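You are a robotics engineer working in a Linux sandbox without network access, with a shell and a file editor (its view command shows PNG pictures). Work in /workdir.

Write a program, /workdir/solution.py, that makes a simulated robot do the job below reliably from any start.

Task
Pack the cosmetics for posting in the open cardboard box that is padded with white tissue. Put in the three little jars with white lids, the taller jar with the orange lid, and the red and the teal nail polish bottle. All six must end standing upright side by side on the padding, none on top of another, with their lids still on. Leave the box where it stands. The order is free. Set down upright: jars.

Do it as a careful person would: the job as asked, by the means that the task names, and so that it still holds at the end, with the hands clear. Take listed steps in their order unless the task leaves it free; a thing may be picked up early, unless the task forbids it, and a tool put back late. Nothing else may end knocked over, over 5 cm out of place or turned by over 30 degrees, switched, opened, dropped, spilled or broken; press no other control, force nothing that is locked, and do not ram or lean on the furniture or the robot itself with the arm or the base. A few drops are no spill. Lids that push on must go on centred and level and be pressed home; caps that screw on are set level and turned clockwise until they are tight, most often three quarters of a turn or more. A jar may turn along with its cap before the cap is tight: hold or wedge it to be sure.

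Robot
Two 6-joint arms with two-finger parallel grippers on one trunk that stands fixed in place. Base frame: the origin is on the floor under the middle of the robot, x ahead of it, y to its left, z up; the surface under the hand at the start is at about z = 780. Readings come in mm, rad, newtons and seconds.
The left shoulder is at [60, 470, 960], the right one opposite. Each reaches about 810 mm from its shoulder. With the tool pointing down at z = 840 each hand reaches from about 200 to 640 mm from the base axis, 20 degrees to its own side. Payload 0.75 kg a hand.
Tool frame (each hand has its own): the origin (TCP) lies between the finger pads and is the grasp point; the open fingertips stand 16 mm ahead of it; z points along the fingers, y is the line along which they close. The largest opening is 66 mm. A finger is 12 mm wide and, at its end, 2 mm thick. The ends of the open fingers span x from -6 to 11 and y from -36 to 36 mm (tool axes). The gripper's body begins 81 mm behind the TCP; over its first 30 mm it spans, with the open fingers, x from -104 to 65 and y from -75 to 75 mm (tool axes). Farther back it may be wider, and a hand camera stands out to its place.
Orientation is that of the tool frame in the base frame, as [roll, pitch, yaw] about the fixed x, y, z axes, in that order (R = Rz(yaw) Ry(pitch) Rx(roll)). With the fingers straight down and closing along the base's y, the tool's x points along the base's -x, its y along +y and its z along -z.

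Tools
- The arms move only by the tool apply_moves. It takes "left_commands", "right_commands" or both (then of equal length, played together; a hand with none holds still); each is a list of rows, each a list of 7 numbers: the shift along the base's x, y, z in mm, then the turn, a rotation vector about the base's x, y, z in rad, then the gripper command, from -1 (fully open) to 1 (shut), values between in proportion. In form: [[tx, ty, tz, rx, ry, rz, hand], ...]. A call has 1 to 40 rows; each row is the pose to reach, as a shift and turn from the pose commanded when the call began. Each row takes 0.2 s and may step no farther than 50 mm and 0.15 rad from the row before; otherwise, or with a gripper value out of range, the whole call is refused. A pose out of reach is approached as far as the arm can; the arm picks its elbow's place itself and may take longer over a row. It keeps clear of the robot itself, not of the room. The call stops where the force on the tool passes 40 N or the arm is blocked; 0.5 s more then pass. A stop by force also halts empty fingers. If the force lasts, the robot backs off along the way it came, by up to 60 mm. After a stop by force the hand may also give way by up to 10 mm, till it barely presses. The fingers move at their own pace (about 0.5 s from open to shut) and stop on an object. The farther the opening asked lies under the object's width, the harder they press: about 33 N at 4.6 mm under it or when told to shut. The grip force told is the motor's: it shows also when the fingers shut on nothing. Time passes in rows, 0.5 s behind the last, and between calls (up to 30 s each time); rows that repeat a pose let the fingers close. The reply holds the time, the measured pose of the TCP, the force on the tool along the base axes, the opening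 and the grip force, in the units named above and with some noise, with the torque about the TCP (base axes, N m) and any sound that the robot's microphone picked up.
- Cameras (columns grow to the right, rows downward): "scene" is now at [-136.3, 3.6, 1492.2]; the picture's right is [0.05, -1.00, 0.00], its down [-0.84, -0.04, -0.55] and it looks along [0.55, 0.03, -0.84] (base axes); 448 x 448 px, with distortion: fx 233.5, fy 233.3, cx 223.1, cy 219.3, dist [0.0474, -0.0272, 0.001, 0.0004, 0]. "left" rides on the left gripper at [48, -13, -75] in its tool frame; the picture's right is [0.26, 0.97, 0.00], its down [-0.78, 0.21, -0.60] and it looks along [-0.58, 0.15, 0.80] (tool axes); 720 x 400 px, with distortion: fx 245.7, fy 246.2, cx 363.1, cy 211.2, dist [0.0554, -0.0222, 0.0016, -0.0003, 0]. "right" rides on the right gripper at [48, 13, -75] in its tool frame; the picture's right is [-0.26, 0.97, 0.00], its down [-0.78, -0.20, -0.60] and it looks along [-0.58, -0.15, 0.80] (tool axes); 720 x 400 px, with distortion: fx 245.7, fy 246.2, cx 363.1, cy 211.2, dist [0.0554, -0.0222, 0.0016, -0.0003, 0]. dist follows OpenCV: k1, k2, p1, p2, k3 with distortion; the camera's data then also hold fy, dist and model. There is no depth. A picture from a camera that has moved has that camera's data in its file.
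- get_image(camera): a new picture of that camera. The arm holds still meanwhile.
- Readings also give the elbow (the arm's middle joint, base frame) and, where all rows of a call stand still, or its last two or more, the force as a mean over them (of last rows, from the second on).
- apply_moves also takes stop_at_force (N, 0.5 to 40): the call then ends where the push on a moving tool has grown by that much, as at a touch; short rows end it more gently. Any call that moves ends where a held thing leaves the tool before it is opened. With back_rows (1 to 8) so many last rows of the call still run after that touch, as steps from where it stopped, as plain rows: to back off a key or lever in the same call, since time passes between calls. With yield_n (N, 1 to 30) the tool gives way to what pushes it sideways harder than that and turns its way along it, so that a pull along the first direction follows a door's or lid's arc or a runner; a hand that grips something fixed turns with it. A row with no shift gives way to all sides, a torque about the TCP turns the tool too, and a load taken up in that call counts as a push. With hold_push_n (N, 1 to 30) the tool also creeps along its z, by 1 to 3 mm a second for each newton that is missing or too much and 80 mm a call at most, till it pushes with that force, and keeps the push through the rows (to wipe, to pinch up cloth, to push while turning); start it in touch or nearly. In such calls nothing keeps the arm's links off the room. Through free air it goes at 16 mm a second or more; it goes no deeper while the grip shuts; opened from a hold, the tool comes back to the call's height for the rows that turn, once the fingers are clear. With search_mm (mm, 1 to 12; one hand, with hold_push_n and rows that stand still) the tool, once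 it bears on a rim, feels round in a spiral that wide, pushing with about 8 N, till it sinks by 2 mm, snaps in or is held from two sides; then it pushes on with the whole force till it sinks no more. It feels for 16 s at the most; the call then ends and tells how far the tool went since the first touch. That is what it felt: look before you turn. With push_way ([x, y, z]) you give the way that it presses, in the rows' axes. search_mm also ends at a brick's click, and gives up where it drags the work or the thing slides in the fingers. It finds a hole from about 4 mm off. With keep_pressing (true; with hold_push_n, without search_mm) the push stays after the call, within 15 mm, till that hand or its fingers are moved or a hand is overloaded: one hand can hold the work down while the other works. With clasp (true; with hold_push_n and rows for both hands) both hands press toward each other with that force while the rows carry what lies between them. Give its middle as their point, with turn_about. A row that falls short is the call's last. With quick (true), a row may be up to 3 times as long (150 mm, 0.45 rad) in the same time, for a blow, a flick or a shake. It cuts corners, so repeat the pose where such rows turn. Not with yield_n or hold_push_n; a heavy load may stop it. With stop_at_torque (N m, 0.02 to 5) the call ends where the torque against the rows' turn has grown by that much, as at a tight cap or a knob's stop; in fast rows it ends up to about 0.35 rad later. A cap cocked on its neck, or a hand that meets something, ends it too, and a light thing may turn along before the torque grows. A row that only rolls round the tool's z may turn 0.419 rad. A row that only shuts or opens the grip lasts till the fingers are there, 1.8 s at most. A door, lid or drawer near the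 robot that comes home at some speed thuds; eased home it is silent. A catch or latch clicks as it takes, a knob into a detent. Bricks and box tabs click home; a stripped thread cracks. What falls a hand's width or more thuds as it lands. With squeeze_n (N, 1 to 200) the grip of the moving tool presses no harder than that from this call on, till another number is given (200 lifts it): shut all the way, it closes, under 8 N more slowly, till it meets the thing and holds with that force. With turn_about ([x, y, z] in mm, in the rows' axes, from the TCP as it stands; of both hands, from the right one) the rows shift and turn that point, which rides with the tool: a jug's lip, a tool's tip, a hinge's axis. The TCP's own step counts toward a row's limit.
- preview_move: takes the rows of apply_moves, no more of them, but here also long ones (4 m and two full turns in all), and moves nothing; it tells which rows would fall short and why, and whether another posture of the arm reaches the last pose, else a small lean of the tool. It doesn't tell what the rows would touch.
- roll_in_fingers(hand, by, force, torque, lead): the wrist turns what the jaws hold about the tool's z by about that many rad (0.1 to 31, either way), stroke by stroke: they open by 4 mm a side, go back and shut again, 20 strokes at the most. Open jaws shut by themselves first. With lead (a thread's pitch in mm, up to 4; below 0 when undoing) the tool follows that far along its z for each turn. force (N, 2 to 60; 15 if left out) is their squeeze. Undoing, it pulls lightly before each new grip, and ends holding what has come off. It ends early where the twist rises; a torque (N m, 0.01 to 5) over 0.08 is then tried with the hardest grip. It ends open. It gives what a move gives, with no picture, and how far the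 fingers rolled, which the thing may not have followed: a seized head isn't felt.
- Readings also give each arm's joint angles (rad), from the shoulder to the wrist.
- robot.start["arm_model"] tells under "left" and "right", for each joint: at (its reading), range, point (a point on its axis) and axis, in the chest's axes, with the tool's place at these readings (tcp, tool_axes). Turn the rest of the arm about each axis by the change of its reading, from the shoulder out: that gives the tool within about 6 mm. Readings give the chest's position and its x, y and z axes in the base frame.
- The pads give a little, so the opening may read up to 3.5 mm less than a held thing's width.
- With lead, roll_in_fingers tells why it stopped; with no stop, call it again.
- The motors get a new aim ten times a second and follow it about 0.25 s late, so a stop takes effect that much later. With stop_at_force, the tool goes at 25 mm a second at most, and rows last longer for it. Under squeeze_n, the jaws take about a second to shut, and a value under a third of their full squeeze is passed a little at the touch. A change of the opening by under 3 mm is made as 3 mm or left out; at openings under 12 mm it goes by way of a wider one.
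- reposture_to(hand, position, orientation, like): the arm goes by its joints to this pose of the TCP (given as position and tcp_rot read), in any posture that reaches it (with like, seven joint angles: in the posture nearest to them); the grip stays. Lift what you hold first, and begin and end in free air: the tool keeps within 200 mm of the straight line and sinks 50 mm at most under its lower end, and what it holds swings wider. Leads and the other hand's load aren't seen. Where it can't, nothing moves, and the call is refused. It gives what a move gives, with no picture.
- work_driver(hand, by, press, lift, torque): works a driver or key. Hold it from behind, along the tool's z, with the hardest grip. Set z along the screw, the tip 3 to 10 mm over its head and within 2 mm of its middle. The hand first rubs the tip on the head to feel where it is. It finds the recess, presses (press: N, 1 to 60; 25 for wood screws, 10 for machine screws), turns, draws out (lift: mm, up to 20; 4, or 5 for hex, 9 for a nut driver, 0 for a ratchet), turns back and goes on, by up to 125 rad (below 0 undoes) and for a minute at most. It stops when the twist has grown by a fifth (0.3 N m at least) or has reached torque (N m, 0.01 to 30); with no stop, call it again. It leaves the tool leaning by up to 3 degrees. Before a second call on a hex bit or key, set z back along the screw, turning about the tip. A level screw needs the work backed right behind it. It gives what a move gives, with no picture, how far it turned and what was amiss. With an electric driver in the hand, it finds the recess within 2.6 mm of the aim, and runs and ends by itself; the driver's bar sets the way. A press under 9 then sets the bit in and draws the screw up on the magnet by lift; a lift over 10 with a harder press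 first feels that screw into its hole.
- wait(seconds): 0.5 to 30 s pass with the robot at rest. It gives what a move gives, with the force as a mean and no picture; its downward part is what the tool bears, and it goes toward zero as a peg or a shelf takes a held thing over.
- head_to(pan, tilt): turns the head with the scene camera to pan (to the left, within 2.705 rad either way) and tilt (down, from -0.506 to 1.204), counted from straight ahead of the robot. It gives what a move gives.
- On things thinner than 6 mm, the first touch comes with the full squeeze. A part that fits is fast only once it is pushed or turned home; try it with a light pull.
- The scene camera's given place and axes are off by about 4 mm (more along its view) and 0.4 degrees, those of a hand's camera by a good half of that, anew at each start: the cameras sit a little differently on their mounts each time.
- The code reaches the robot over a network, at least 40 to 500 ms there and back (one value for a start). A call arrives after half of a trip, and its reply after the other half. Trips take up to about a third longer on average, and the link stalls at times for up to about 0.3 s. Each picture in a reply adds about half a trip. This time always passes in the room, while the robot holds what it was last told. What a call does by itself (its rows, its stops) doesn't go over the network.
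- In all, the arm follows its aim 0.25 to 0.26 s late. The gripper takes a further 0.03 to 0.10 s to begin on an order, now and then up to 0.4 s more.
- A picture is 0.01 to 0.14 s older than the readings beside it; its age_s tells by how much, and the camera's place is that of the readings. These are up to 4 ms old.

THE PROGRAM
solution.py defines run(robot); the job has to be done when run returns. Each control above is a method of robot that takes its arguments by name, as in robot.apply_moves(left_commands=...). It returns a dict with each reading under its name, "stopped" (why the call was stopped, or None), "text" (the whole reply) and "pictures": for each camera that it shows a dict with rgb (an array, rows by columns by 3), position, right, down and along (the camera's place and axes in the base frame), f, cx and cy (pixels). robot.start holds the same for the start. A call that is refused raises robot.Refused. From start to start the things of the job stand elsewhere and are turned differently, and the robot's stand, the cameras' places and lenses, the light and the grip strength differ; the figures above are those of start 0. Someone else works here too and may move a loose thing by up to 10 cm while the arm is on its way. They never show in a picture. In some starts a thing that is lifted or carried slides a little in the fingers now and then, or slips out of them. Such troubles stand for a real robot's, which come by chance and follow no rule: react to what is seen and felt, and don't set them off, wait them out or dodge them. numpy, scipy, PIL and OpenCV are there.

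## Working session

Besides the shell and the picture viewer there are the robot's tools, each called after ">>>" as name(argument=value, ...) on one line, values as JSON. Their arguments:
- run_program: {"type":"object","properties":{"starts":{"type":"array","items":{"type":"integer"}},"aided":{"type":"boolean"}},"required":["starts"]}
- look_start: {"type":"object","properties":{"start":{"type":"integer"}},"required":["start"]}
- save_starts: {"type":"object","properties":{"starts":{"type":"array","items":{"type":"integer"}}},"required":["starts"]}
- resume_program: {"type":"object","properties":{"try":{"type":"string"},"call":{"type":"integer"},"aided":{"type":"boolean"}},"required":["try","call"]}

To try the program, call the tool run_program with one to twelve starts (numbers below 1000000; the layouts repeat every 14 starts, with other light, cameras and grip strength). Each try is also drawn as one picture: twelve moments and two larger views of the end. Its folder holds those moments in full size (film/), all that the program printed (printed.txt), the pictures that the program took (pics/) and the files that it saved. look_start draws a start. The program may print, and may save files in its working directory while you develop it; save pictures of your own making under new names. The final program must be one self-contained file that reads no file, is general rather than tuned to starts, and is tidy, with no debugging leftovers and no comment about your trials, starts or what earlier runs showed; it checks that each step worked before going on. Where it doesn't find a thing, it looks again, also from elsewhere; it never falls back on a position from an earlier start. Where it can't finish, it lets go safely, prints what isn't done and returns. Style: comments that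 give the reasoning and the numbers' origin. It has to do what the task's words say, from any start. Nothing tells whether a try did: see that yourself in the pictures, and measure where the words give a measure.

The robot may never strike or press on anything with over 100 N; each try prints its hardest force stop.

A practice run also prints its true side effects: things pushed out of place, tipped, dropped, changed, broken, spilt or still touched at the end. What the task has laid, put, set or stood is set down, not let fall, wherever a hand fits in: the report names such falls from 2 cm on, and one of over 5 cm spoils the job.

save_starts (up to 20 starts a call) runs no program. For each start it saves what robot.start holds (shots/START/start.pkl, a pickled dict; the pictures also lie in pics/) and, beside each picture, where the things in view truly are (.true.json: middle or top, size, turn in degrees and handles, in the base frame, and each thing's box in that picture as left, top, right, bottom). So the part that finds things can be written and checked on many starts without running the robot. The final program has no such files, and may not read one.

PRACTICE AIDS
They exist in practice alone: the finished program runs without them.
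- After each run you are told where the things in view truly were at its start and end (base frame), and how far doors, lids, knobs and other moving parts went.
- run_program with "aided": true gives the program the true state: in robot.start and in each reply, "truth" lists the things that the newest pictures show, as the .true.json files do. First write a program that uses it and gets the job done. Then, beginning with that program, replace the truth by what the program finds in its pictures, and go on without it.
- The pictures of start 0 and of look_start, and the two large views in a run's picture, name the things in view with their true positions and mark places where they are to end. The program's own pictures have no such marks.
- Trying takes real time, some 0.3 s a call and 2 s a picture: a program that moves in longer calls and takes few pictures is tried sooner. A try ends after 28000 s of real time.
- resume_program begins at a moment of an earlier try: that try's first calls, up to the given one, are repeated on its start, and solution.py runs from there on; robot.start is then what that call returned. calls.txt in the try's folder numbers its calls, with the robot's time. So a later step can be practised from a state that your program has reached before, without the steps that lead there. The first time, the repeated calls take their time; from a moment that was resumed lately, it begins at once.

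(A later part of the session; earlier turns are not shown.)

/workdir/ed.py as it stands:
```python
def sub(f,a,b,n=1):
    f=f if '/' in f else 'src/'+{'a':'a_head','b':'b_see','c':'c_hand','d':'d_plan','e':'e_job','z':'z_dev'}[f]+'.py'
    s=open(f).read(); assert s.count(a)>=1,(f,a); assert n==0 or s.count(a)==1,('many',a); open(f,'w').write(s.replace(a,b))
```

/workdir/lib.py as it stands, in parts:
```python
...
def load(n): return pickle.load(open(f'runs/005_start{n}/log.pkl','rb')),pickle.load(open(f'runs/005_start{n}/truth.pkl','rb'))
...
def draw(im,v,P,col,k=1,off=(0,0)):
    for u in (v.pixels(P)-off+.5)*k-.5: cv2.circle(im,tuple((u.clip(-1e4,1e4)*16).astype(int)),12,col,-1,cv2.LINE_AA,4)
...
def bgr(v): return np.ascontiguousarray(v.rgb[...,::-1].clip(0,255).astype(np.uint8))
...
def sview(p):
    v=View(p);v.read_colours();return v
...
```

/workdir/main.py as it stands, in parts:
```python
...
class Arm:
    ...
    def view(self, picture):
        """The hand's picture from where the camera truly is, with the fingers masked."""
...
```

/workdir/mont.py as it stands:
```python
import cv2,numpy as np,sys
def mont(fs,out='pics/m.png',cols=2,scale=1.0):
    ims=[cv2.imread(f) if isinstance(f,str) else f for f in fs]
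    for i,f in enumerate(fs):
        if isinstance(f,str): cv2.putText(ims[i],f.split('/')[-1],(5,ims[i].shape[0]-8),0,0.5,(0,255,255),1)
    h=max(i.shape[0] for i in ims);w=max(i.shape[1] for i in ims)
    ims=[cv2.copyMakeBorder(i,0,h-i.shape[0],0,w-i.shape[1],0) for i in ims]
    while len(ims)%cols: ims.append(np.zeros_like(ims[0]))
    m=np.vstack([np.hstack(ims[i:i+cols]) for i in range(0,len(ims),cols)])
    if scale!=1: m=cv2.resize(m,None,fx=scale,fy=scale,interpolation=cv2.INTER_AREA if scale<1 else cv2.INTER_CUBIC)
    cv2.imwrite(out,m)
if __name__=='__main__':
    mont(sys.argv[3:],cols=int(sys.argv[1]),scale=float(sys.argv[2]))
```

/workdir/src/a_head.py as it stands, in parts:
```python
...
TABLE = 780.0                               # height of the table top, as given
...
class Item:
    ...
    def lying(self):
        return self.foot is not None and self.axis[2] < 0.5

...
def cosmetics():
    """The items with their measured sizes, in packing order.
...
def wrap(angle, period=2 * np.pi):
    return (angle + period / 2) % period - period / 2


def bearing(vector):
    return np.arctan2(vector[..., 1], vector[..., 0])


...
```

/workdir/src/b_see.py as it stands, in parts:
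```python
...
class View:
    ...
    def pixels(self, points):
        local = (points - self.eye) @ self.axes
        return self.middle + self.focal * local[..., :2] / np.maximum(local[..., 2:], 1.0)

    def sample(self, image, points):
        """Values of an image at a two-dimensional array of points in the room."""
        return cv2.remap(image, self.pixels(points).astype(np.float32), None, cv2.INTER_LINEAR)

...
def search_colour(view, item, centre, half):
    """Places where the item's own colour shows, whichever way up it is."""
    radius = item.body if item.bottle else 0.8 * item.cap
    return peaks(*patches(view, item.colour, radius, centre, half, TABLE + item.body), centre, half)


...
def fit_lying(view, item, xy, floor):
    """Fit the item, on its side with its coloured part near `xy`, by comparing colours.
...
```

```bash
cd /workdir && cat src/e_job.py && cat src/z_dev.py && cat t11.py && ls; ls runs 2>/dev/null | tail -20
```

```text
# ------------------------------------------------------------------ the job

# Here a hand hides nothing from the head camera and is out of the other arm's way.
PARK = {'left': np.array([300.0, 380.0, 1060.0]), 'right': np.array([300.0, -380.0, 1060.0])}
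HOVER = 42.0                                 # from a cap to the TCP for the aiming look
CRUISE = TABLE + 145                         # here the fingertips pass over the tallest item
SETBACKS = 8                                 # an item is given up after so many


class Surprise(Exception):
    """Something is not as expected, so the table has to be looked over anew."""


class Job:
    def __init__(self, robot):
        self.robot = robot
        self.arms = [Arm(robot, side) for side in ('left', 'right')]
        self.arm = None                      # the one at work
        self.items = cosmetics()
        self.overview = self.table = None    # the head's last view, and what is known from it
        self.plan = {}                       # item: (u, v, yaw, lean) in the box's axes
        self.held = None
        self.load = None                     # the held item's hull in tool axes
        self.home = None                     # where it was taken: its foot and the tool's axes
        self.gripped = 0.0                   # the opening when it was taken

    def packed(self):
        return [item for item in self.items if item.spot is not None]

    def queue(self):
        """The items still to pack. A tall one that lies waits till there is room to stand it up."""
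        todo = [item for item in self.items if item.spot is None and item.setbacks < SETBACKS]
        return sorted(todo, key=lambda item: item.lying and item.colour != 'white')

    def arm_for(self, xy):
        return self.arms[int(xy[1] < 0)]

    # Moving about

    def travel(self, position, axes, arm=None):
        """Rise as far as need be, cross over to `position` and come down to it."""
        arm = arm or self.arm
        ends = [(arm.position, arm.axes), (position, axes)]
        # A hand that leans far is set upright for the way, which keeps the wrist off its limits.
        inner = [(p, a if abs(leaning(a)) < 0.6 else tool_axes(heading(a), 0.0)) for p, a in ends]
        # The wrist can't turn through its back, so a wide turn goes by way of the middle.
        rolls = [wrap(heading(a) - bearing(p - arm.shoulder)) for p, a in inner]
        if abs(rolls[0] - rolls[1]) > 2:
            middle, lean = (arm.position + position) / 2, np.mean([leaning(a) for _, a in inner])
            inner.insert(1, (middle, tool_axes(bearing(middle - arm.shoulder) + np.mean(rolls), lean)))
        way = [ends[0], *inner, ends[1]]
        height = CRUISE
        if self.held:
            height = self.table.clear_height(np.vstack([hand_points(arm.width), self.load]), way)
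        way = [ends[0], *[(np.r_[p[:2], max(p[2], height)], a) for p, a in way], ends[1]]
        for before, after in zip(way, way[1:]):
            if np.linalg.norm(after[0] - before[0]) > 6 or abs(after[1] - before[1]).max() > 0.02:
                if not arm.move(*after):
                    raise Surprise('the %s arm was stopped on its way' % arm.side)

    def park(self, arm):
        if np.linalg.norm(arm.position - PARK[arm.side]) > 40:
            self.travel(PARK[arm.side], tool_axes(0.0, 0.0), arm)

    def take_arm(self, xy):
        """Get the arm on this side of the table ready for work, and the other out of its way."""
        arm = self.arm_for(xy)
        self.park(self.arms[1 - self.arms.index(arm)])
        self.arm = arm
        if not arm.sightings:
            self.calibrate()
        if arm.box is None:
            self.place_box()
        return arm

    # Looking

    def look_at(self, points, distance, roll=0.0, lean=0.0):
        """The hand's view of some points, from as near the given posture as the arm reaches."""
        arm, middle = self.arm, points.mean(0)
        more_roll, more_lean = np.mgrid[-0.8:0.8:9j, 0:0.5:6j].reshape(2, -1)
        axes = tool_axes(bearing(middle - arm.shoulder) + roll + more_roll, np.minimum(lean + more_lean, 0.55))
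        # The points go to the picture's upper edge, as far from the fingers as they can.
        aside = (((points - middle) @ axes + [0, 0, distance]) @ arm.picture_edge).max(1)
        tcp = middle + axes[..., 0] * aside[:, None] - axes @ (CAMERA + [0, 0, distance])
        tcp[:, 2] = np.maximum(tcp[:, 2], CRUISE)
        best = np.argmin(posture_risk(arm.shoulder, tcp, axes, 0) + more_roll ** 2 + more_lean ** 2)
        arm.opening = OPEN
        self.travel(tcp[best], axes[best])
        picture = arm.picture()
        if len(arm.camera_shifts) < 3 and arm.width > OPEN - 2:
            arm.find_camera(picture)
        return arm.view(picture)

    def survey(self):
        """Find the box and the standing items with the head camera."""
        for arm in self.arms:
            self.park(arm)
        # At a tilt of 0.95 the table fills the middle of the picture.
        for pan, tilt in ((0.0, 0.95), (0.25, 0.8), (-0.25, 1.1)):
            self.robot.head_to(pan=pan, tilt=tilt)
            self.overview = View(self.robot.get_image(camera='scene')['pictures']['scene'])
            self.overview.read_colours()
            box = search_box(self.overview)
            if box is not None:
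                break
        else:
            raise Surprise('the box is not to be seen')
        for colour in ('white', 'red', 'teal', 'orange'):
            group = [item for item in self.items if item.colour == colour and item.spot is None and not item.lying]
            if group:
                place_standing(self.overview, group, box)
        if self.table is None:
            self.table = Table(box, self.items)
        # The box looks alike from both ends, but the spots in it must keep their meaning.
        box[2] = self.table.box[2] + wrap(box[2] - self.table.box[2], np.pi)
        if abs((box - self.table.box) * [1, 1, BOX_HALF[0]]).max() > 8:
            self.table.box = box
            for arm in self.arms:
                arm.box = None
        log('survey', self.table.box, [(i.name, i.foot) for i in self.items])

    def calibrate(self):
        """Look at the items on the arm's side from three postures, and learn its errors from them."""
        arm = self.arm
        group = [item for item in self.items
                 if item.foot is not None and not item.lying and self.arm_for(item.foot) is arm]
        for distance, roll, lean in ((280, 0.0, 0.0), (220, 0.9, 0.0), (240, -0.6, 0.3)) if group else ():
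            view = self.look_at(np.vstack([item.hull() for item in group]), distance, roll, lean)
            seen = [(item, sight(view, item, item.foot, 20 if arm.sightings else 40)) for item in group]
            arm.learn(view, [(item.top, top, item.cap) for item, top in seen if top is not None])
        log('calib', arm.side, np.degrees(arm.zero_errors), arm.offset, arm.camera_shift)

    def place_box(self):
        """Find the box as the arm's own camera has it; two views in a row have to agree."""
        arm, found = self.arm, []
        for roll, lean in ((0.5, 0.0), (-0.5, 0.0), (0.0, 0.3), (1.0, 0.2), (-0.2, 0.1)):
            view = self.look_at(rim_corners(self.table.box), 230, roll, lean)
            fit = refit_box(view, found[-1] if found else self.table.box, 18, arm.position)
            found += fit[:1] if fit else []
            if len(found) > 1 and abs((found[-1] - found[-2]) * [1, 1, BOX_HALF[0]]).max() < 9:
                arm.box = (found[-1] + found[-2]) / 2
                log('calib box', arm.side, arm.box[:2] - self.table.box[:2])
                return
        raise Surprise('the box is not where it stood')

    def inspect(self, points, roll):
        """Look into the box; returns the packed items that are seen standing, and notes where."""
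        arm = self.arm
        view = self.look_at(points, 200, roll)
        box, rim = refit_box(view, arm.box, 9, arm.position) or (arm.box, RIM)
        seen = set()
        for item in self.packed():
            if item.shows_in_box:
                top = sight(view, item, np.r_[box_to_base(box, item.spot), FLOOR + rim - RIM], 16, 2)
                log('   packed', item.name, item.spot, None if top is None else base_to_box(box, top))
                if top is not None:
                    item.spot, item.last, item.in_doubt = base_to_box(box, top), top[:2], False
                    seen.add(item)
        return seen

    def verify(self, item):
        """See that the item just packed stands, and so do the bottles, which tip easily.

        Two of the jars vanish in the tissue; for them the touch at full depth has to do.
        """
        unseen = {other for other in self.packed() if other.bottle or other is item and item.shows_in_box}
        if unseen:
            unseen -= self.inspect(rim_corners(self.arm.box), 0.0)
        for other in self.packed():
            for roll in (0.7, -0.7):         # a wall or a taller item may hide it, but not from above
                if other in unseen:
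                    unseen -= self.inspect(np.r_[box_to_base(self.arm.box, other.spot), RIM][None], roll)
        for other in unseen:
            other.in_doubt = True

    def examine(self, view, item, xy, within):
        """The item's foot and axis if a hand's view shows it near `xy`, else None."""
        def vacant(place):
            return all(np.linalg.norm(place[:2] - other.last) > 25 for other in self.items
                       if other is not item and (other.foot is not None or other.spot is not None))

        for floor, inside in ((TABLE, False), (FLOOR, True)):
            for place, _ in search_standing(view, item, xy, within, floor)[:4]:
                if vacant(place) and in_box(self.arm.box, place) == inside:
                    top = sight(view, item, np.r_[place, floor], 6, 3)
                    if top is not None:
                        return np.r_[top[:2], floor], UP
        fits = [fit_lying(view, item, place, TABLE) for place, _ in search_colour(view, item, xy, within)[:4]
                if vacant(place) and not in_box(self.arm.box, place)]
        log('   lying fits', fits)
        # Lying items rate about 0.6, standing ones and the things round about under 0.3.
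        best = max(fits, key=lambda fit: fit[2], default=None)
        return best[:2] if best and best[2] > 0.35 else None

    def find(self, item):
        """Look for an item where it last was, where the head camera shows its colour, then all over."""
        places = [] if item.last is None else [item.last]
        places += [xy for xy, _ in search_colour(self.overview, item, *WORK_AREA)[:3]]
        places += [self.table.box[:2], *[WORK_AREA[0] + [-20, y] for y in (130, 330, -330, -130)]]
        for xy in places:
            self.take_arm(xy)
            before = None
            # Two views from different sides have to agree, which a look-alike seldom does.
            for roll, distance, within in ((0.0, 280, 110), (0.6, 220, 50), (-0.6, 220, 50)):
                # The hand stays before the things at the back, some of which are tall.
                area = View.grid(np.minimum(xy, [self.table.clutter, np.inf]), within, within, TABLE + 20)
                view = self.look_at(area.reshape(-1, 3), distance, roll + RNG.uniform(-0.2, 0.2))
                found = self.examine(view, item, xy, within)
                log('find', item.name, xy, found)
                if found is None and before is None:
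                    break
                if found is not None:
                    if before and np.linalg.norm(found[0] - before[0]) < 10 and found[1] @ before[1] > 0.96:
                        axis = found[1] + before[1]
                        item.settle((found[0] + before[0]) / 2, axis / np.linalg.norm(axis))
                        if in_box(self.arm.box, item.foot):
                            item.foot, item.spot = None, base_to_box(self.arm.box, item.foot)
                        return True
                    before, xy = found, (found[0] + found[1] * item.height / 2)[:2]
        return False

    # Handling

    def grasp(self, item, tcp, axes, opening, width):
        """Come down on an item and take it; `width` is what the fingers should find."""
        arm = self.arm
        arm.opening = opening
        if arm.lower(tcp[:2], axes, tcp[2], tcp[2] + 4) and arm.position[2] > tcp[2] + 5:
            raise Surprise('the fingers met something on the way down to the %s' % item.name)
        log('   pos err', arm.position - tcp)
        load = (item.hull() - arm.position) @ arm.axes
        arm.grip(0)
        log('   width', arm.width)
        # The pads give, so the opening reads up to 3.5 mm less.
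        if not -5 < arm.width - width < 2.5:
            raise Surprise('the fingers did not close on the %s' % item.name)
        # Closing, the fingers have brought it to their middle.
        self.load = load - [0, load[:2, 1].mean(), 0]
        self.held, self.home, self.gripped = item, (item.foot, arm.axes), arm.width
        item.foot = None

    def pick(self, item, lean):
        """Take a standing item by its lid or cap, aiming with a look from just above."""
        arm = self.arm
        axes = tool_axes(self.table.grasps(item, arm.shoulder, np.array([lean]))[0][0], lean)
        arm.opening = OPEN
        self.travel(item.top - HOVER * axes[:, 2], axes)
        view = arm.look()
        top = sight(view, item, item.foot, 14)
        if top is None:
            item.foot = None
            raise Surprise('the %s is not where it stood' % item.name)
        top, = arm.learn(view, [(item.top, top, item.cap)])
        log('   top', top - item.top)
        # The cap's size in the picture tells its height about as well as the arm's readings do.
        item.settle(np.r_[top[:2], (top[2] - item.height + TABLE) / 2], UP)
        self.grasp(item, item.foot + item.grip * UP - PAD * axes[:, 0], axes, item.opening, 2 * item.cap)

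    def carried(self):
        """The held item's hull in the base frame."""
        return self.arm.position + self.load @ self.arm.axes.T

    def over(self, foot, axes):
        """The TCP's place that brings the held item's foot to this point."""
        return foot - axes @ self.load[0]

    def holding(self):
        return self.held is not None and self.arm.width > self.gripped - 5

    def check_hold(self):
        """See whether the upright item has slid down in the fingers; returns the view."""
        arm, item, top = self.arm, self.held, self.carried()[1]
        if not self.holding():
            raise Surprise('the %s has slipped out' % item.name)
        view = arm.look()
        fits = [fit_cap(view, item, top - slide * UP, [1.5, 1.5, 3, 0]) for slide in (0, 8, 16, 24)]
        pose, share = max(fits, key=lambda fit: fit[1] - 0.005 * abs(fit[0][2] - top[2]))
        log('   in hand', pose[:3] - top, share, 'width', arm.width, [round(f[1], 2) for f in fits])
        if share > 0.6 and pose[2] < top[2] - 4:
            self.load = self.load + (pose[:3] - top) @ arm.axes * [1, 0, 1]
            log('   SLID')
        return view

    def set_down(self, foot, axes, opening, doubt=np.inf):
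        """Lower the held item till it rests and leave it, unless that is over `doubt` too high."""
        arm, item, target = self.arm, self.held, self.over(foot, axes)
        touch = arm.lower(target[:2], axes, target[2] - 15, target[2] + 9)
        log('   touch', touch, arm.position - target)
        if not self.holding():
            raise Surprise('the %s has slipped out' % item.name)
        if self.carried()[0, 2] > foot[2] + doubt:
            self.check_hold()
            if self.carried()[0, 2] > foot[2] + doubt:
                item.bumps.append(self.plan[item][:2])
                raise Surprise('the %s met something on its way down' % item.name)
        item.last = self.carried()[:2, :2].mean(0)
        self.let_go(opening)

    def let_go(self, opening):
        """Open, and draw the fingers straight up from where they held, the first part with care."""
        arm = self.arm
        xy, axes = arm.position[:2], arm.axes
        log('   before', arm.position)
        arm.grip(opening)
        self.held = None
        log('   opened', arm.position[:2] - xy, arm.position[2], opening)
        for z in (arm.position[2] + 10, arm.position[2] + 30, CRUISE):
            if CRUISE >= z > arm.position[2] + 5:
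                arm.move(np.r_[xy, z], axes)
                log('   up', arm.position[:2] - xy)

    def replan(self):
        """Plan for all that are left; returns the next one's step and its opening for letting go."""
        todo = [item for item in self.queue() if item.foot is not None]
        entries = []
        for item in todo:
            shoulder = self.arm_for(item.foot).shoulder
            entries.append((item, np.r_[base_to_box(self.table.box, shoulder), shoulder[2]],
                            0 * LEANS if item.lying else self.table.grasps(item, shoulder, LEANS)[1]))
        hint = [self.plan[item] for item in todo] if set(todo) <= set(self.plan) else None
        self.plan = dict(zip(todo, plan_packing(entries, self.packed(), hint)))
        return self.plan[todo[0]], release_opening(self.plan[todo[0]], entries[0], self.packed())

    def pack(self, item):
        """Move a standing item to its spot in the box."""
        arm = self.take_arm(item.foot)
        step, opening = self.replan()
        spot, (yaw, lean) = step[:2], step[2:]
        log(item.name, self.plan[item] * [1, 1, 57.3, 57.3])
        self.pick(item, lean)
        above = FLOOR + rise_over(self.packed())
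        if not arm.move(self.over(np.r_[self.home[0][:2], above], arm.axes), arm.axes):
            raise Surprise('the %s came loose or was caught as it was lifted' % item.name)
        self.check_hold()
        if TIPS - self.load[1, 2] < 13:
            raise Surprise('the %s has slid to the fingertips' % item.name)
        axes = tool_axes(yaw + arm.box[2], lean)
        self.travel(self.over(np.r_[box_to_base(arm.box, spot), above], axes), axes)
        # The descent is aimed by the rim as it shows from here.
        view = self.check_hold()
        view.hide(self.carried(), 5)
        box, _ = refit_box(view, arm.box, 9, arm.position) or (None, None)
        if box is None:
            arm.box = None
            raise Surprise('the box is not where it stood')
        self.set_down(np.r_[box_to_base(box, spot), FLOOR], tool_axes(yaw + box[2], lean), opening, 10)
        item.spot = base_to_box(box, item.last)
        self.verify(item)

    def stand_up(self, item):
        """Stand a lying item up on the table or, where the hand has no room for that, shift it."""
        arm = self.take_arm(item.foot)
        take, put, upright, width = self.table.plan_turning(item, arm.shoulder)
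        log('turning', item.name, upright, width, take[0], np.degrees([heading(take[1]), leaning(take[1])]), put[0], np.degrees([heading(put[1]), leaning(put[1])]))
        arm.opening = min(width + 24, OPEN)
        # Below this height the way down is felt for; the open fingers still clear the item here.
        self.travel(take[0] + (2 * item.radius + 15) * UP, take[1])
        self.grasp(item, *take, arm.opening, width)
        self.travel(self.over(put[0] + 25 * UP, put[1]), put[1])
        self.set_down(*put, width + 20)

    def advance(self, item):
        """Take the next step with this item."""
        if item.foot is not None and not item.lying:
            self.pack(item)
            return
        # One that lies may have been waiting for long, so it is looked at afresh.
        item.foot = None
        if not self.find(item):
            item.setbacks += SETBACKS // 2
            raise Surprise('the %s is not to be found' % item.name)
        if item.lying and item is self.queue()[0]:
            item.setbacks += 1
            self.stand_up(item)

    def recover(self):
        """Put back what the hand holds, let go, and raise the hand."""
        arm = self.arm
        if self.holding():
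            foot, axes = self.home
            if np.linalg.norm(self.carried()[0, :2] - foot[:2]) > 15:
                self.travel(self.over(foot + 45 * UP, axes), axes)
            self.set_down(foot, axes, self.gripped + 18)
            return
        if self.held:
            self.held.last = self.carried()[0, :2]
        self.let_go(arm.opening or max(arm.width, self.gripped) + 12)

    def run(self):
        upset, mishaps = True, 0
        while self.queue() and mishaps < 3 * SETBACKS:
            item = None
            try:
                if upset:
                    if self.arm:
                        self.recover()
                    self.survey()
                    upset = False
                # A missing item comes first, since it may be in the way of the others.
                item = min(self.queue(), key=lambda item: item.foot is not None)
                self.advance(item)
            except (Surprise, self.robot.Refused) as mishap:
                print('Looking again:', mishap)
                log('SURPRISE', mishap)
                upset, mishaps = True, mishaps + 1
                if item:
                    item.setbacks += 1
        self.finish(upset)

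    def finish(self, upset):
        """Leave with empty hands, and tell what isn't done."""
        try:
            if upset and self.arm:
                self.recover()
            for arm in self.arms:
                self.park(arm)
        except (Surprise, self.robot.Refused) as mishap:
            print('The hands could not be cleared:', mishap)
        for item in self.items:
            if item.spot is None:
                print('Not done: the %s is not in the box.' % item.name)
            elif item.in_doubt:
                print('Not sure: the %s was set into the box but is not seen standing there.' % item.name)


def run(robot):
    Job(robot).run()


import pickle, time, traceback
np.set_printoptions(suppress=True, precision=1, linewidth=250)
LINES = []
def log(*a):
    LINES.append('[%d] ' % len(CALLS) + ' '.join(('%.2f' % x if isinstance(x, float) else str(x)) for x in a).replace('\n', '').replace('array', ''))
CALLS = []
class Recorder:
    def __init__(s, r): s.r = r; s.start = r.start; s.Refused = r.Refused
    def __getattr__(s, name):
        def f(**k):
            o = getattr(s.r, name)(**k); CALLS.append((name, k, o))
            if o.get('stopped'): log('STOPPED', o['stopped'])
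            return o
        return f
_run = run
def run(robot):
    t = time.time()
    try: _run(Recorder(robot))
    except Exception:
        log(traceback.format_exc()); print(traceback.format_exc()[-700:])
    log('END real %.0f s, clock' % (time.time() - t), [c[2]['clock'] for c in CALLS if 'clock' in c[2]][-1:])
    open('log.txt', 'w').write('\n'.join(LINES) + '\n')
    pickle.dump((robot.start, CALLS), open('calls.pkl', 'wb'))
from lib import *
import glob
# lying fit on the recorded pictures after slips (uncalibrated camera pose, so compare loosely)
items={i.name:i for i in cosmetics()};ims=[]
for run,i,name in [('009_start4',179,'teal nail polish'),('009_start1',124,'red nail polish'),('009_start4',128,'red nail polish'),('009_start8',163,'teal nail polish'),('009_start2',163,'night cream'),('009_start2',170,'red nail polish')]:
    st,C=pickle.load(open(f'runs/{run}/calls.pkl','rb'));o=C[i-1][2];v=sview(o['pictures']['right']);it=items[name];im=bgr(v)
    T=[(t['centre'],t['tilt']) for t in o['truth'] if t['name'].startswith(name)];print(run,name,T)
    for xy,sc in search_colour(v,it,v.eye[:2],220)[:3]:
        t=time.time();f,a,q=fit_lying(v,it,xy,TABLE);print('   seed',xy,round(sc,2),'centre',f+a*29,'dir',np.degrees(bearing(a)).round(),'q %.2f'%q,'t %.2f'%(time.time()-t))
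        draw(im,v,f+np.outer(np.linspace(0,it.height,12),a),(0,255,255))
    ims.append(im[:300,90:630])
mont(ims,cols=3)
__pycache__
acc.py
an.py
an2.py
build.sh
bv.py
cal.py
col.py
col2.py
col3.py
col4.py
ed.py
exp
fing.py
force.py
fr.py
fr2.py
fr3.py
fr4.py
fr5.py
held.py
lay.py
lib.py
main.py
mont.py
moved.py
pics
plan0.py
replay.py
replay2.py
replay3.py
runs
shots
showlog.py
solution.py
sp.py
sp2.py
src
st.py
start0
sv.py
t1.py
t10.py
t11.py
t12.py
t13.py
t14.py
t15.py
t16.py
t17.py
t2.py
t3.py
t4.py
t5.py
t6.py
t7.py
t8.py
t9.py
tl.py
v1.py
012_start25
012_start27
012_start4
012_start6
015_start16
015_start25
015_start31
015_start33
015_start34
015_start36
015_start43
015_start48
015_start58
015_start6
016_start14
016_start15
016_start17
016_start18
016_start19
016_start21
```

```bash
cd /workdir && cat lib.py && cat sp2.py && cat replay3.py && cat t17.py && cat exp/zz_scen.py && grep -n "" runs/016_start14/log.txt | sed -n '/24[0-9]\]/,/27[0-9]\]/p' | cut -c1-260 | head -50
```

```text
import glob,pickle,sys,time
src=''.join(open(f).read() for f in sorted(glob.glob('/workdir/src/[a-y]_*.py')))
open('/workdir/main.py','w').write(src)
import importlib,main
main.log=lambda *a:None
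from main import *
from mont import mont
NS=[0,1,2,3,4,5,6,8,9,12,13]
def load(n): return pickle.load(open(f'runs/005_start{n}/log.pkl','rb')),pickle.load(open(f'runs/005_start{n}/truth.pkl','rb'))
def tname(it): return it.name+' cap'
def draw(im,v,P,col,k=1,off=(0,0)):
    for u in (v.pixels(P)-off+.5)*k-.5: cv2.circle(im,tuple((u.clip(-1e4,1e4)*16).astype(int)),12,col,-1,cv2.LINE_AA,4)
def ring(c,r,n=24):
    a=np.linspace(0,2*np.pi,n,endpoint=False);return np.array(c)+np.c_[r*np.cos(a),r*np.sin(a),0*a]
def rim(box,z,half=BOX_HALF):
    c=np.array([[1,-1],[1,1],[-1,1],[-1,-1],[1,-1]])*half
    s=np.vstack([np.linspace(a,b,25) for a,b in zip(c,c[1:])]);return np.c_[box_to_base(box,s),np.full(len(s),z)]
def bgr(v): return np.ascontiguousarray(v.rgb[...,::-1].clip(0,255).astype(np.uint8))
np.set_printoptions(suppress=True,precision=1,linewidth=200)
def sview(p):
    v=View(p);v.read_colours();return v
class Fake:
    def __init__(s,n): s.start=pickle.load(open(f'shots/{n}/start.pkl','rb'))
import pickle,sys,cv2,glob
from mont import mont
ims=[]
for a in sys.argv[1:]:
    if '_' in a: st,C=pickle.load(open(glob.glob(f'runs/*{a}')[-1]+'/calls.pkl','rb'));nm=a;continue
    i=int(a)-1
    while C[i][0]!='get_image': i-=1
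    cam=C[i][1]['camera'];im=C[i][2]['pictures'][cam]['rgb'][...,::-1].copy()
    im=cv2.resize(im[140:270,107:341],(540,300),interpolation=cv2.INTER_CUBIC) if cam=='scene' else im[:300,90:630].copy()
    cv2.putText(im,f'{nm} {i+1} {cam}',(5,290),0,.6,(0,255,255),1);ims.append(im)
mont(ims,cols=3)
"""Replay runs with their own code and save each hand picture with its role, for offline calibration tests."""
import pickle,glob,sys,numpy as np,types,io,contextlib
from multiprocessing import Pool
def replay(d):
    st,C=pickle.load(open(d+'/calls.pkl','rb'));src=open(d+'/solution.py').read()
    m=types.ModuleType('rp');sys.modules['rp']=m;exec(compile(src,'sol','exec'),m.__dict__);out=[];state={'i':0}
    class Rb:
        start=st
        class Refused(Exception):pass
        def __getattr__(s,n):
            def f(**k):
                c=C[state['i']];state['i']+=1;assert c[0]==n,(state,c[0],n)
                if n=='apply_moves': state['move']=c[2]
                if n=='get_image' and k['camera']!='scene':
                    fr=sys._getframe(1);names=[]
                    while fr: names.append(fr.f_code.co_name);loc=fr.f_locals if fr.f_code.co_name=='pack' else None;state['loc']=loc or state.get('loc');fr=fr.f_back
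                    role=[x for x in names if x in('calibrate','place_box','pick','inspect','find','check_hold')][0]
                    arm=job.arm
                    if role=='check_hold': role='carry' if m.in_box(arm.box,arm.position) else 'lift'
                    out.append(dict(i=state['i'],side=k['camera'],role=role,pic=c[2]['pictures'][k['camera']],truth=c[2].get('truth'),
                        reply={a:b for a,b in state['move'].items() if a.startswith(k['camera'])},
                        feet={i.name:i.foot.copy() for i in job.items if i.foot is not None and not i.lying},spots={i.name:i.spot for i in job.packed()},
                        item=state['loc'] and state['loc'].get('item') and state['loc']['item'].name,held=job.held and job.held.name,load=job.load,box=job.table.box.copy()))
                return c[2]
            return f
    job=m.Job(Rb())
    try:
        with contextlib.redirect_stdout(io.StringIO()): job.run()
    except Exception as e: print(d,'ended',repr(e)[:100])
    pickle.dump((st,out),open(d+'/views.pkl','wb'))
if __name__=='__main__':
    with Pool(2) as P: P.map(replay,sorted(sum([glob.glob(f'runs/{a}_start*') for a in sys.argv[1:]],[])),1)
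from lib import *
import collections
from multiprocessing import Pool
D=pickle.load(open('pics/heads.pkl','rb'));IT=cosmetics()
def f(k):
    d,p,T=D[k];v=sview(p);box=search_box(v);out=[]
    for first in (IT[0],IT[3],IT[4],IT[5]):
        for xy,score in search_standing(v,first,*WORK_AREA,TABLE):
            if in_box(box,xy): continue
            size=.1*(first.colour=='white')
            pose,share=fit_cap(v,first,np.r_[xy,TABLE+first.height],[4,4,0,0,size])
            near=min([t for t in T if 'centre' in t],key=lambda t:np.linalg.norm(np.array(t['centre'][:2])-xy))
            nm=near['name'].replace(' cap','').replace(' jar','').replace(' bottle','') if np.linalg.norm(np.array(near['centre'][:2])-xy)<30 else 'other'
            out.append((first.colour,nm,score,share,colour_share(v,first,pose[:3]),pose[4],d,xy))
    return out
with Pool(2) as P: R=sum(P.map(f,range(len(D))),[])
G=collections.defaultdict(list)
for r in R: G[r[:2]].append(r[2:6])
np.set_printoptions(precision=2)
for k in sorted(G):
    a=np.array(G[k]);print(k,len(a),*['%s %s'%(n,np.percentile(a[:,j],[0,10,50,90,100])) for j,n in enumerate(['score','share','col','size'])])
pickle.dump(R,open('pics/cands.pkl','wb'))


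# Development only: emulate a moved item or box by shifting what the program believes.
_pick = Job.pick
_R = {}
def pick(self, item, lean):
    if not _R:
        _R['rng'] = np.random.default_rng(int(abs(self.robot.start['left_position'][0]) * 1000)); r = _R['rng']
        _R['item'] = set(r.choice(6, 2, replace=False)); _R['box'] = {int(r.integers(1, 6))}; _R['n'] = -1
    r = _R['rng']; _R['n'] += 1; k = self.items.index(item)
    def step(lo, hi):
        a = r.uniform(0, 6.28); return r.uniform(lo, hi) * np.array([np.cos(a), np.sin(a)])
    if k in _R['item']:
        _R['item'].discard(k)
        for _ in range(200):
            d = step(20, 100); p = item.foot[:2] + d
            if (abs(base_to_box(self.table.box, p)) > BOX_HALF + 50).any() and 250 < p[0] < 430 and all(o is item or o.foot is None or np.linalg.norm(o.foot[:2] - p) > 60 for o in self.items):
                log('EMULATE moved', item.name, d); item.settle(np.r_[p, TABLE], UP); break
    _pick(self, item, lean)
    if k in _R['box']:
        _R['box'].discard(k); d = np.r_[step(15, 70), r.uniform(-.1, .1)]; log('EMULATE box moved', d)
        self.table.box = self.table.box + d
        for a in self.arms:
            if a.box is not None: a.box = a.box + d
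Job.pick = pick
161:[240]    opened [0.3 0. ] 940.06 28.80
162:[243] survey [390.4  73.1   1.3] [('lip balm', None), ('brow wax', None), ('eye cream', None), ('red nail polish', None), ('teal nail polish', None), ('night cream', ([ 342.5, -186.4,  780. ]))]
163:[245]    sight teal nail polish [ 2.5 -2.9 -1.3] 0.21 1.77
164:[245]    sight teal nail polish [ 2.4 -3.  -1.1] 0.21 1.77
165:[245]    sight teal nail polish [ 2.3 -2.8 -1.1] 0.21 1.76
166:[245]    sight teal nail polish [0.5 5.9 3.2] 0.40 1.14
167:[245]    lying fits [(([269. , -89.2, 795.5]), ([0., 1., 0.]), 0.6286500096321106)]
168:[245] find teal nail polish [ 307.2 -102.4] (([269. , -89.2, 795.5]), ([0., 1., 0.]))
169:[247]    sight teal nail polish [-1.   7.8 -5.7] 0.48 0.89
170:[247]    sight teal nail polish [-1.1  7.9 -5.7] 0.50 0.88
171:[247]    sight teal nail polish [-0.6  5.7 -1.3] 0.40 0.93
172:[247]    sight teal nail polish [-1.1  7.9 -5.9] 0.50 0.88
173:[247]    lying fits [(([284.4, -66. , 795.5]), ([-1., -0.,  0.]), -0.05528932809829712)]
174:[247] find teal nail polish [269.3 -53.2] None
175:[249]    sight teal nail polish [ 0.3 -3.7  0.2] 0.12 1.82
176:[249]    sight teal nail polish [ 0.3 -3.9  0.2] 0.12 1.83
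177:[249]    sight teal nail polish [ 0.3 -4.3  0.2] 0.12 1.86
178:[249]    sight teal nail polish [ 0.3 -4.3  0.3] 0.12 1.86
179:[249]    lying fits [(([280.6, -76.3, 795.5]), ([-1.,  0.,  0.]), 0.031925082206726074), (([280.5, -78.1, 795.5]), ([-1. ,  0.3,  0. ]), 0.01642388105392456)]
180:[249] find teal nail polish [269.3 -53.2] None
181:[251]    sight teal nail polish [0.5 5.1 3. ] 0.38 1.0
182:[251]    sight teal nail polish [0.5 5.1 3. ] 0.38 1.0
183:[251]    sight teal nail polish [0.5 5.  3.2] 0.38 1.0
184:[251]    sight teal nail polish [0.5 4.9 3.2] 0.40 1.0
185:[251]    lying fits [(([282.1, -61.5, 795.5]), ([-1., -0.,  0.]), -0.0018849372863769531)]
186:[251] find teal nail polish [267. -72.] None
187:[254]    box [ 4.7 -0.9 -3.7  1.1 -0.4 -0.1] 0.99
188:[256]    box [ 0.2 -0.6 -4.7 -0.3  0.3 -0.5] 0.95
189:[256] calib box left [ 4.8 -1.2]
190:[258]    lying fits []
191:[258] find teal nail polish [390.4  73.1] None
192:[260]    lying fits []
193:[260] find teal nail polish [325. 130.] None
194:[262]    lying fits []
195:[262] find teal nail polish [325. 330.] None
196:[265]    lying fits []
197:[265] find teal nail polish [ 325. -330.] None
198:[267]    sight teal nail polish [0.5 0.5 0.4] 0.00 0.78
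199:[267]    sight teal nail polish [0.5 0.5 0.4] 0.00 0.78
200:[267]    sight teal nail polish [-2.9 -0.3 -1.1] 0.12 0.91
201:[267]    sight teal nail polish [-2.9 -0.3 -1.1] 0.08 0.91
202:[267]    lying fits [(([274. , -70.2, 795.5]), ([-0.9, -0.3,  0. ]), 0.0872797966003418)]
203:[267] find teal nail polish [ 325. -130.] None
204:[267] SURPRISE the teal nail polish is not to be found
205:[267]    before [ 251.2 -194.1  998. ]
206:[268]    opened [0. 0.] 998.00 66.00
207:[271] survey [390.4  73.1   1.3] [('lip balm', None), ('brow wax', None), ('eye cream', None), ('red nail polish', None), ('teal nail polish', None), ('night cream', ([ 342.5, -186.3,  780. ]))]
```

```bash
cd /workdir && cat > t18.py <<'EOF'
import pickle,glob,numpy as np
out=[]
for d in sorted(glob.glob('runs/*/calls.pkl')):
    try: st,C=pickle.load(open(d,'rb'))
    except Exception as e: continue
    n=0
    for i,(name,k,o) in enumerate(C):
        if name=='get_image' and k['camera']!='scene' and o.get('truth'):
            T={t['name']:t for t in o['truth']}
            for nm,t in T.items():
                if t.get('tilt',0)>60 and not nm.endswith('cap') and 'centre' in t and t['centre'][2]<810 and any(nm.startswith(x) for x in('red','teal','night','lip','brow','eye')):
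                    base=nm.replace(' jar','').replace(' bottle','')
                    cap=T.get(base+' cap')
                    if cap: out.append((d,i+1,k['camera'],base,t['centre'],cap['centre'],o['pictures'][k['camera']]));n+=1
    if n: print(d,n)
pickle.dump(out,open('pics/lying.pkl','wb'));print(len(out))
EOF
python3 t18.py
```

```text
runs/008_start8/calls.pkl 17
runs/009_start1/calls.pkl 7
runs/009_start2/calls.pkl 8
runs/009_start4/calls.pkl 4
runs/012_start23/calls.pkl 13
runs/016_start14/calls.pkl 22
runs/016_start17/calls.pkl 15
86
```

```bash
cd /workdir && cat > t19.py <<'EOF'
from lib import *
from multiprocessing import Pool
D=pickle.load(open('pics/lying.pkl','rb'));items={i.name:i for i in cosmetics()}
def f(k):
    d,i,cam,name,c,cap,p=D[k];v=sview(p);it=items[name];c=np.array(c);cap=np.array(cap)
    px=v.pixels(np.array([c,cap]))
    if (px<15).any() or (px[:,0]>705).any() or (px[:,1]>300).any(): return None
    fits=[fit_lying(v,it,xy,TABLE) for xy,sc in search_colour(v,it,c[:2],60)[:4]]
    if not fits: return k,None
    fo,a,q=max(fits,key=lambda x:x[2])
    t=(cap-c)/np.linalg.norm(cap-c)
    return k,(fo+a*it.neck/2-c)[:2],np.degrees(wrap(bearing(a)-bearing(t))),q,fo,a
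with Pool(2) as P: R=[r for r in P.map(f,range(len(D))) if r]
ims=[]
for r in R:
    d,i,cam,name,c,cap,p=D[r[0]]
    print(r[0],d[5:-10],i,name,np.round(c),'none' if r[1] is None else '%s ang %.0f q %.2f'%r[1:4], '<<<' if r[1] is None or r[3]<.35 or abs(r[2])>15 else '')
    if r[1] is None or r[3]<.35 or abs(r[2])>15:
        v=sview(p);im=bgr(v)
        if r[1] is not None: draw(im,v,r[4]+np.outer(np.linspace(0,items[name].height,12),r[5]),(0,255,255))
        u=v.pixels(np.array(c)).astype(int);x=np.clip(u[0]-90,0,540);y=np.clip(u[1]-70,0,260)
        im=cv2.resize(im[y:y+140,x:x+180],None,fx=2,fy=2);cv2.putText(im,str(r[0]),(5,20),0,.6,(0,255,255),1);ims.append(im)
if ims: mont(ims[:20],cols=4)
EOF
python3 t19.py
```

```text
0 008_start8 70 brow wax [316. -45. 803.] [ 24.3 -42.9] ang -105 q 0.20 <<<
3 008_start8 89 brow wax [316. -45. 803.] [ 39.3 -40.3] ang -103 q 0.31 <<<
4 008_start8 111 brow wax [316. -45. 803.] [19.9 22.6] ang -78 q 0.22 <<<
9 008_start8 143 brow wax [316. -45. 803.] [45.  48.2] ang -4 q 0.00 <<<
13 008_start8 176 brow wax [316. -45. 803.] [12.1  1.4] ang 34 q 0.59 <<<
15 008_start8 188 brow wax [316. -45. 803.] [13.4 -1.5] ang -68 q 0.68 <<<
16 008_start8 206 brow wax [316. -45. 803.] [ 2.2 -6. ] ang -151 q 0.32 <<<
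17 009_start1 124 red nail polish [ 402. -194.  796.] [-2.6  8. ] ang 0 q 0.55 
18 009_start1 131 red nail polish [ 402. -194.  796.] [-5.8 13.1] ang -2 q 0.36 
19 009_start1 140 red nail polish [ 402. -194.  796.] [-3.9 12.2] ang -4 q 0.32 <<<
21 009_start1 164 red nail polish [ 402. -194.  796.] [-8.3 10.2] ang -8 q 0.49 
22 009_start1 174 red nail polish [ 402. -194.  796.] none <<<
32 009_start4 179 teal nail polish [ 310. -122.  796.] [-14.3   2.9] ang 1 q 0.63 
33 009_start4 186 teal nail polish [ 310. -122.  796.] [-6.5  1.6] ang 156 q 0.01 <<<
34 009_start4 197 teal nail polish [ 310. -122.  796.] [-34.5 -15.8] ang 61 q -0.14 <<<
36 012_start23 137 red nail polish [ 426. -272.  796.] [-6.5 22.3] ang -7 q 0.43 
37 012_start23 139 red nail polish [ 426. -272.  796.] [-2.2 17.8] ang -4 q 0.57 
38 012_start23 142 red nail polish [ 426. -272.  796.] [-8.4 13.9] ang -3 q 0.45 
39 012_start23 151 red nail polish [ 426. -272.  796.] [-11.   16.3] ang -7 q 0.35 <<<
43 012_start23 177 red nail polish [ 426. -272.  796.] [-1.9 17.1] ang -11 q 0.37 
44 012_start23 188 red nail polish [ 426. -272.  796.] none <<<
45 012_start23 190 red nail polish [ 426. -272.  796.] [-22.5  30.1] ang -3 q 0.44 
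47 012_start23 210 red nail polish [ 426. -272.  796.] [ 2.5 23. ] ang -7 q 0.60 
48 012_start23 212 red nail polish [ 426. -272.  796.] [-1. 17.] ang -3 q 0.65 
49 016_start14 245 teal nail polish [276. -75. 796.] [-14.4   7.8] ang 67 q -0.05 <<<
50 016_start14 247 teal nail polish [276. -75. 796.] [-12.6  -2. ] ang 84 q -0.06 <<<
51 016_start14 249 teal nail polish [276. -75. 796.] [-19.8 -11.7] ang 79 q 0.03 <<<
52 016_start14 251 teal nail polish [276. -75. 796.] [-16.8   2.2] ang 87 q 0.05 <<<
54 016_start14 256 teal nail polish [276. -75. 796.] none <<<
55 016_start14 258 teal nail polish [276. -75. 796.] none <<<
56 016_start14 260 teal nail polish [276. -75. 796.] none <<<
57 016_start14 265 teal nail polish [276. -75. 796.] none <<<
58 016_start14 267 teal nail polish [276. -75. 796.] [-12.1  -5.7] ang 100 q -0.29 <<<
59 016_start14 273 teal nail polish [276. -75. 796.] [-14.    5.9] ang 59 q -0.06 <<<
60 016_start14 275 teal nail polish [276. -75. 796.] [-14.2  -3.5] ang 81 q -0.10 <<<
61 016_start14 277 teal nail polish [276. -75. 796.] [-20.2  -9.4] ang 89 q -0.06 <<<
62 016_start14 279 teal nail polish [276. -75. 796.] [-18.7  -1.5] ang 108 q 0.05 <<<
63 016_start14 282 teal nail polish [276. -75. 796.] none <<<
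64 016_start14 284 teal nail polish [276. -75. 796.] none <<<
65 016_start14 289 teal nail polish [276. -75. 796.] [ 1.1 19.5] ang -3 q 0.68 
66 016_start14 291 teal nail polish [276. -75. 796.] [-8.4 -2.5] ang 115 q -0.19 <<<
67 016_start14 298 teal nail polish [276. -75. 796.] [-6.7 14.4] ang 87 q 0.04 <<<
68 016_start14 308 teal nail polish [276. -75. 796.] [-8.7  6.4] ang -4 q 0.67 
71 016_start17 203 red nail polish [ 408. -176.  796.] [-24.9  -4.2] ang -1 q 0.45 
72 016_start17 205 red nail polish [ 408. -176.  796.] [-15.7  -3.8] ang -2 q 0.73 
73 016_start17 207 red nail polish [ 408. -176.  796.] [-15.9  -5. ] ang 2 q 0.67 
74 016_start17 210 red nail polish [ 408. -176.  796.] [-23.3  -4. ] ang 152 q -0.06 <<<
75 016_start17 219 red nail polish [ 408. -176.  796.] [-23.7   7.5] ang 104 q -0.08 <<<
76 016_start17 221 red nail polish [ 408. -176.  796.] [-17.2  -8.3] ang -76 q 0.00 <<<
77 016_start17 240 red nail polish [ 408. -176.  796.] [-8.6 -3.7] ang 1 q 0.43 
78 016_start17 243 red nail polish [ 408. -176.  796.] [-24.4  -3.1] ang -3 q 0.38 
79 016_start17 253 red nail polish [ 408. -176.  796.] none <<<
80 016_start17 255 red nail polish [ 408. -176.  796.] [  1.1 -12.1] ang 2 q 0.40 
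81 016_start17 272 red nail polish [ 408. -176.  796.] [-10.4  -3.2] ang 3 q 0.50 
82 016_start17 274 red nail polish [ 408. -176.  796.] [-22.5  -4.7] ang -1 q 0.57 
83 016_start17 276 red nail polish [ 408. -176.  796.] [-15.6  -4.8] ang 1 q 0.74 
84 016_start17 303 red nail polish [ 335. -228.  796.] [ -5.  -13.8] ang 4 q 0.51 
85 016_start17 305 red nail polish [ 335. -228.  796.] [  2.8 -13.6] ang 2 q 0.68 
```

```bash
cd /workdir && python3 - <<'EOF'
from ed import sub
sub('b', """    body, cap = (view.sample(view.colour[name], grid)[free] for name in names)
""", """    body, cap = (view.sample(view.colour[name], grid) for name in names)
    # A patch over twice as wide as the cap is something else, such as the dark floor beyond the table.
    body, cap = body[free], cv2.morphologyEx(cap, cv2.MORPH_TOPHAT, np.ones((int(2 * item.cap) | 1,) * 2))[free]
""")
EOF
python3 t19.py
```

```text
0 008_start8 70 brow wax [316. -45. 803.] [ 24.3 -42.9] ang -105 q 0.20 <<<
3 008_start8 89 brow wax [316. -45. 803.] [ 39.3 -40.3] ang -103 q 0.31 <<<
4 008_start8 111 brow wax [316. -45. 803.] [ 29.9 -44.2] ang -68 q 0.29 <<<
9 008_start8 143 brow wax [316. -45. 803.] [44.2  1.7] ang -169 q 0.50 <<<
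13 008_start8 176 brow wax [316. -45. 803.] [10.7 -0.6] ang 41 q 0.67 <<<
15 008_start8 188 brow wax [316. -45. 803.] [13.4 -1.5] ang -68 q 0.68 <<<
16 008_start8 206 brow wax [316. -45. 803.] [ 2.2 -6. ] ang -151 q 0.32 <<<
17 009_start1 124 red nail polish [ 402. -194.  796.] [-2.6  8. ] ang 0 q 0.56 
18 009_start1 131 red nail polish [ 402. -194.  796.] [-5.8 13.1] ang -2 q 0.37 
19 009_start1 140 red nail polish [ 402. -194.  796.] [-3.9 12.2] ang -4 q 0.32 <<<
21 009_start1 164 red nail polish [ 402. -194.  796.] [-8.3 10.2] ang -8 q 0.49 
22 009_start1 174 red nail polish [ 402. -194.  796.] none <<<
32 009_start4 179 teal nail polish [ 310. -122.  796.] [-14.3   2.9] ang 1 q 0.63 
33 009_start4 186 teal nail polish [ 310. -122.  796.] [-13.7   2.5] ang -2 q 0.40 
34 009_start4 197 teal nail polish [ 310. -122.  796.] [-40.1 -17.6] ang 47 q 0.13 <<<
36 012_start23 137 red nail polish [ 426. -272.  796.] [-6.5 22.3] ang -7 q 0.43 
37 012_start23 139 red nail polish [ 426. -272.  796.] [-2.2 17.8] ang -4 q 0.58 
38 012_start23 142 red nail polish [ 426. -272.  796.] [-8.4 13.9] ang -3 q 0.45 
39 012_start23 151 red nail polish [ 426. -272.  796.] [-8.1 17.3] ang -7 q 0.38 
43 012_start23 177 red nail polish [ 426. -272.  796.] [-1.9 17.1] ang -11 q 0.37 
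44 012_start23 188 red nail polish [ 426. -272.  796.] none <<<
45 012_start23 190 red nail polish [ 426. -272.  796.] [-22.5  30.1] ang -3 q 0.45 
47 012_start23 210 red nail polish [ 426. -272.  796.] [ 2.5 23. ] ang -7 q 0.60 
48 012_start23 212 red nail polish [ 426. -272.  796.] [-1. 17.] ang -3 q 0.65 
49 016_start14 245 teal nail polish [276. -75. 796.] [-8.7 -1.1] ang -2 q 0.67 
50 016_start14 247 teal nail polish [276. -75. 796.] [-8.2 -7.3] ang -2 q 0.67 
51 016_start14 249 teal nail polish [276. -75. 796.] [-12.2  -7.4] ang -4 q 0.60 
52 016_start14 251 teal nail polish [276. -75. 796.] [-10.2  -4.6] ang -4 q 0.66 
54 016_start14 256 teal nail polish [276. -75. 796.] none <<<
55 016_start14 258 teal nail polish [276. -75. 796.] none <<<
56 016_start14 260 teal nail polish [276. -75. 796.] none <<<
57 016_start14 265 teal nail polish [276. -75. 796.] none <<<
58 016_start14 267 teal nail polish [276. -75. 796.] [ 2.7 -5.6] ang -38 q 0.02 <<<
59 016_start14 273 teal nail polish [276. -75. 796.] [-8.2 -1.4] ang -2 q 0.65 
60 016_start14 275 teal nail polish [276. -75. 796.] [-9.8 -8.8] ang -4 q 0.66 
61 016_start14 277 teal nail polish [276. -75. 796.] [-10.3  -9.1] ang -3 q 0.62 
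62 016_start14 279 teal nail polish [276. -75. 796.] [-11.4  -6.2] ang -4 q 0.61 
63 016_start14 282 teal nail polish [276. -75. 796.] none <<<
64 016_start14 284 teal nail polish [276. -75. 796.] none <<<
65 016_start14 289 teal nail polish [276. -75. 796.] [ 0.9 19.7] ang -3 q 0.71 
66 016_start14 291 teal nail polish [276. -75. 796.] [ 0.3 -2.2] ang -38 q 0.02 <<<
67 016_start14 298 teal nail polish [276. -75. 796.] [-7.3  7. ] ang -5 q 0.62 
68 016_start14 308 teal nail polish [276. -75. 796.] [-8.6  5.8] ang -4 q 0.76 
71 016_start17 203 red nail polish [ 408. -176.  796.] [-24.6  -3.1] ang -2 q 0.45 
72 016_start17 205 red nail polish [ 408. -176.  796.] [-15.7  -3.8] ang -2 q 0.74 
73 016_start17 207 red nail polish [ 408. -176.  796.] [-15.9  -5. ] ang 2 q 0.67 
74 016_start17 210 red nail polish [ 408. -176.  796.] [-24.4  -2.3] ang 163 q 0.05 <<<
75 016_start17 219 red nail polish [ 408. -176.  796.] [-18.4  -2. ] ang 1 q 0.43 
76 016_start17 221 red nail polish [ 408. -176.  796.] [-17.2  -8.3] ang -76 q 0.00 <<<
77 016_start17 240 red nail polish [ 408. -176.  796.] [-10.4  -4.3] ang 4 q 0.48 
78 016_start17 243 red nail polish [ 408. -176.  796.] [-24.4  -4.3] ang 1 q 0.38 
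79 016_start17 253 red nail polish [ 408. -176.  796.] none <<<
80 016_start17 255 red nail polish [ 408. -176.  796.] [  1.1 -12.1] ang 2 q 0.40 
81 016_start17 272 red nail polish [ 408. -176.  796.] [-10.5  -3. ] ang 3 q 0.48 
82 016_start17 274 red nail polish [ 408. -176.  796.] [-22.5  -4.7] ang -1 q 0.58 
83 016_start17 276 red nail polish [ 408. -176.  796.] [-15.6  -4.8] ang 1 q 0.74 
84 016_start17 303 red nail polish [ 335. -228.  796.] [ -5.8 -15.5] ang 0 q 0.51 
85 016_start17 305 red nail polish [ 335. -228.  796.] [  2.8 -13.6] ang 2 q 0.68 
```

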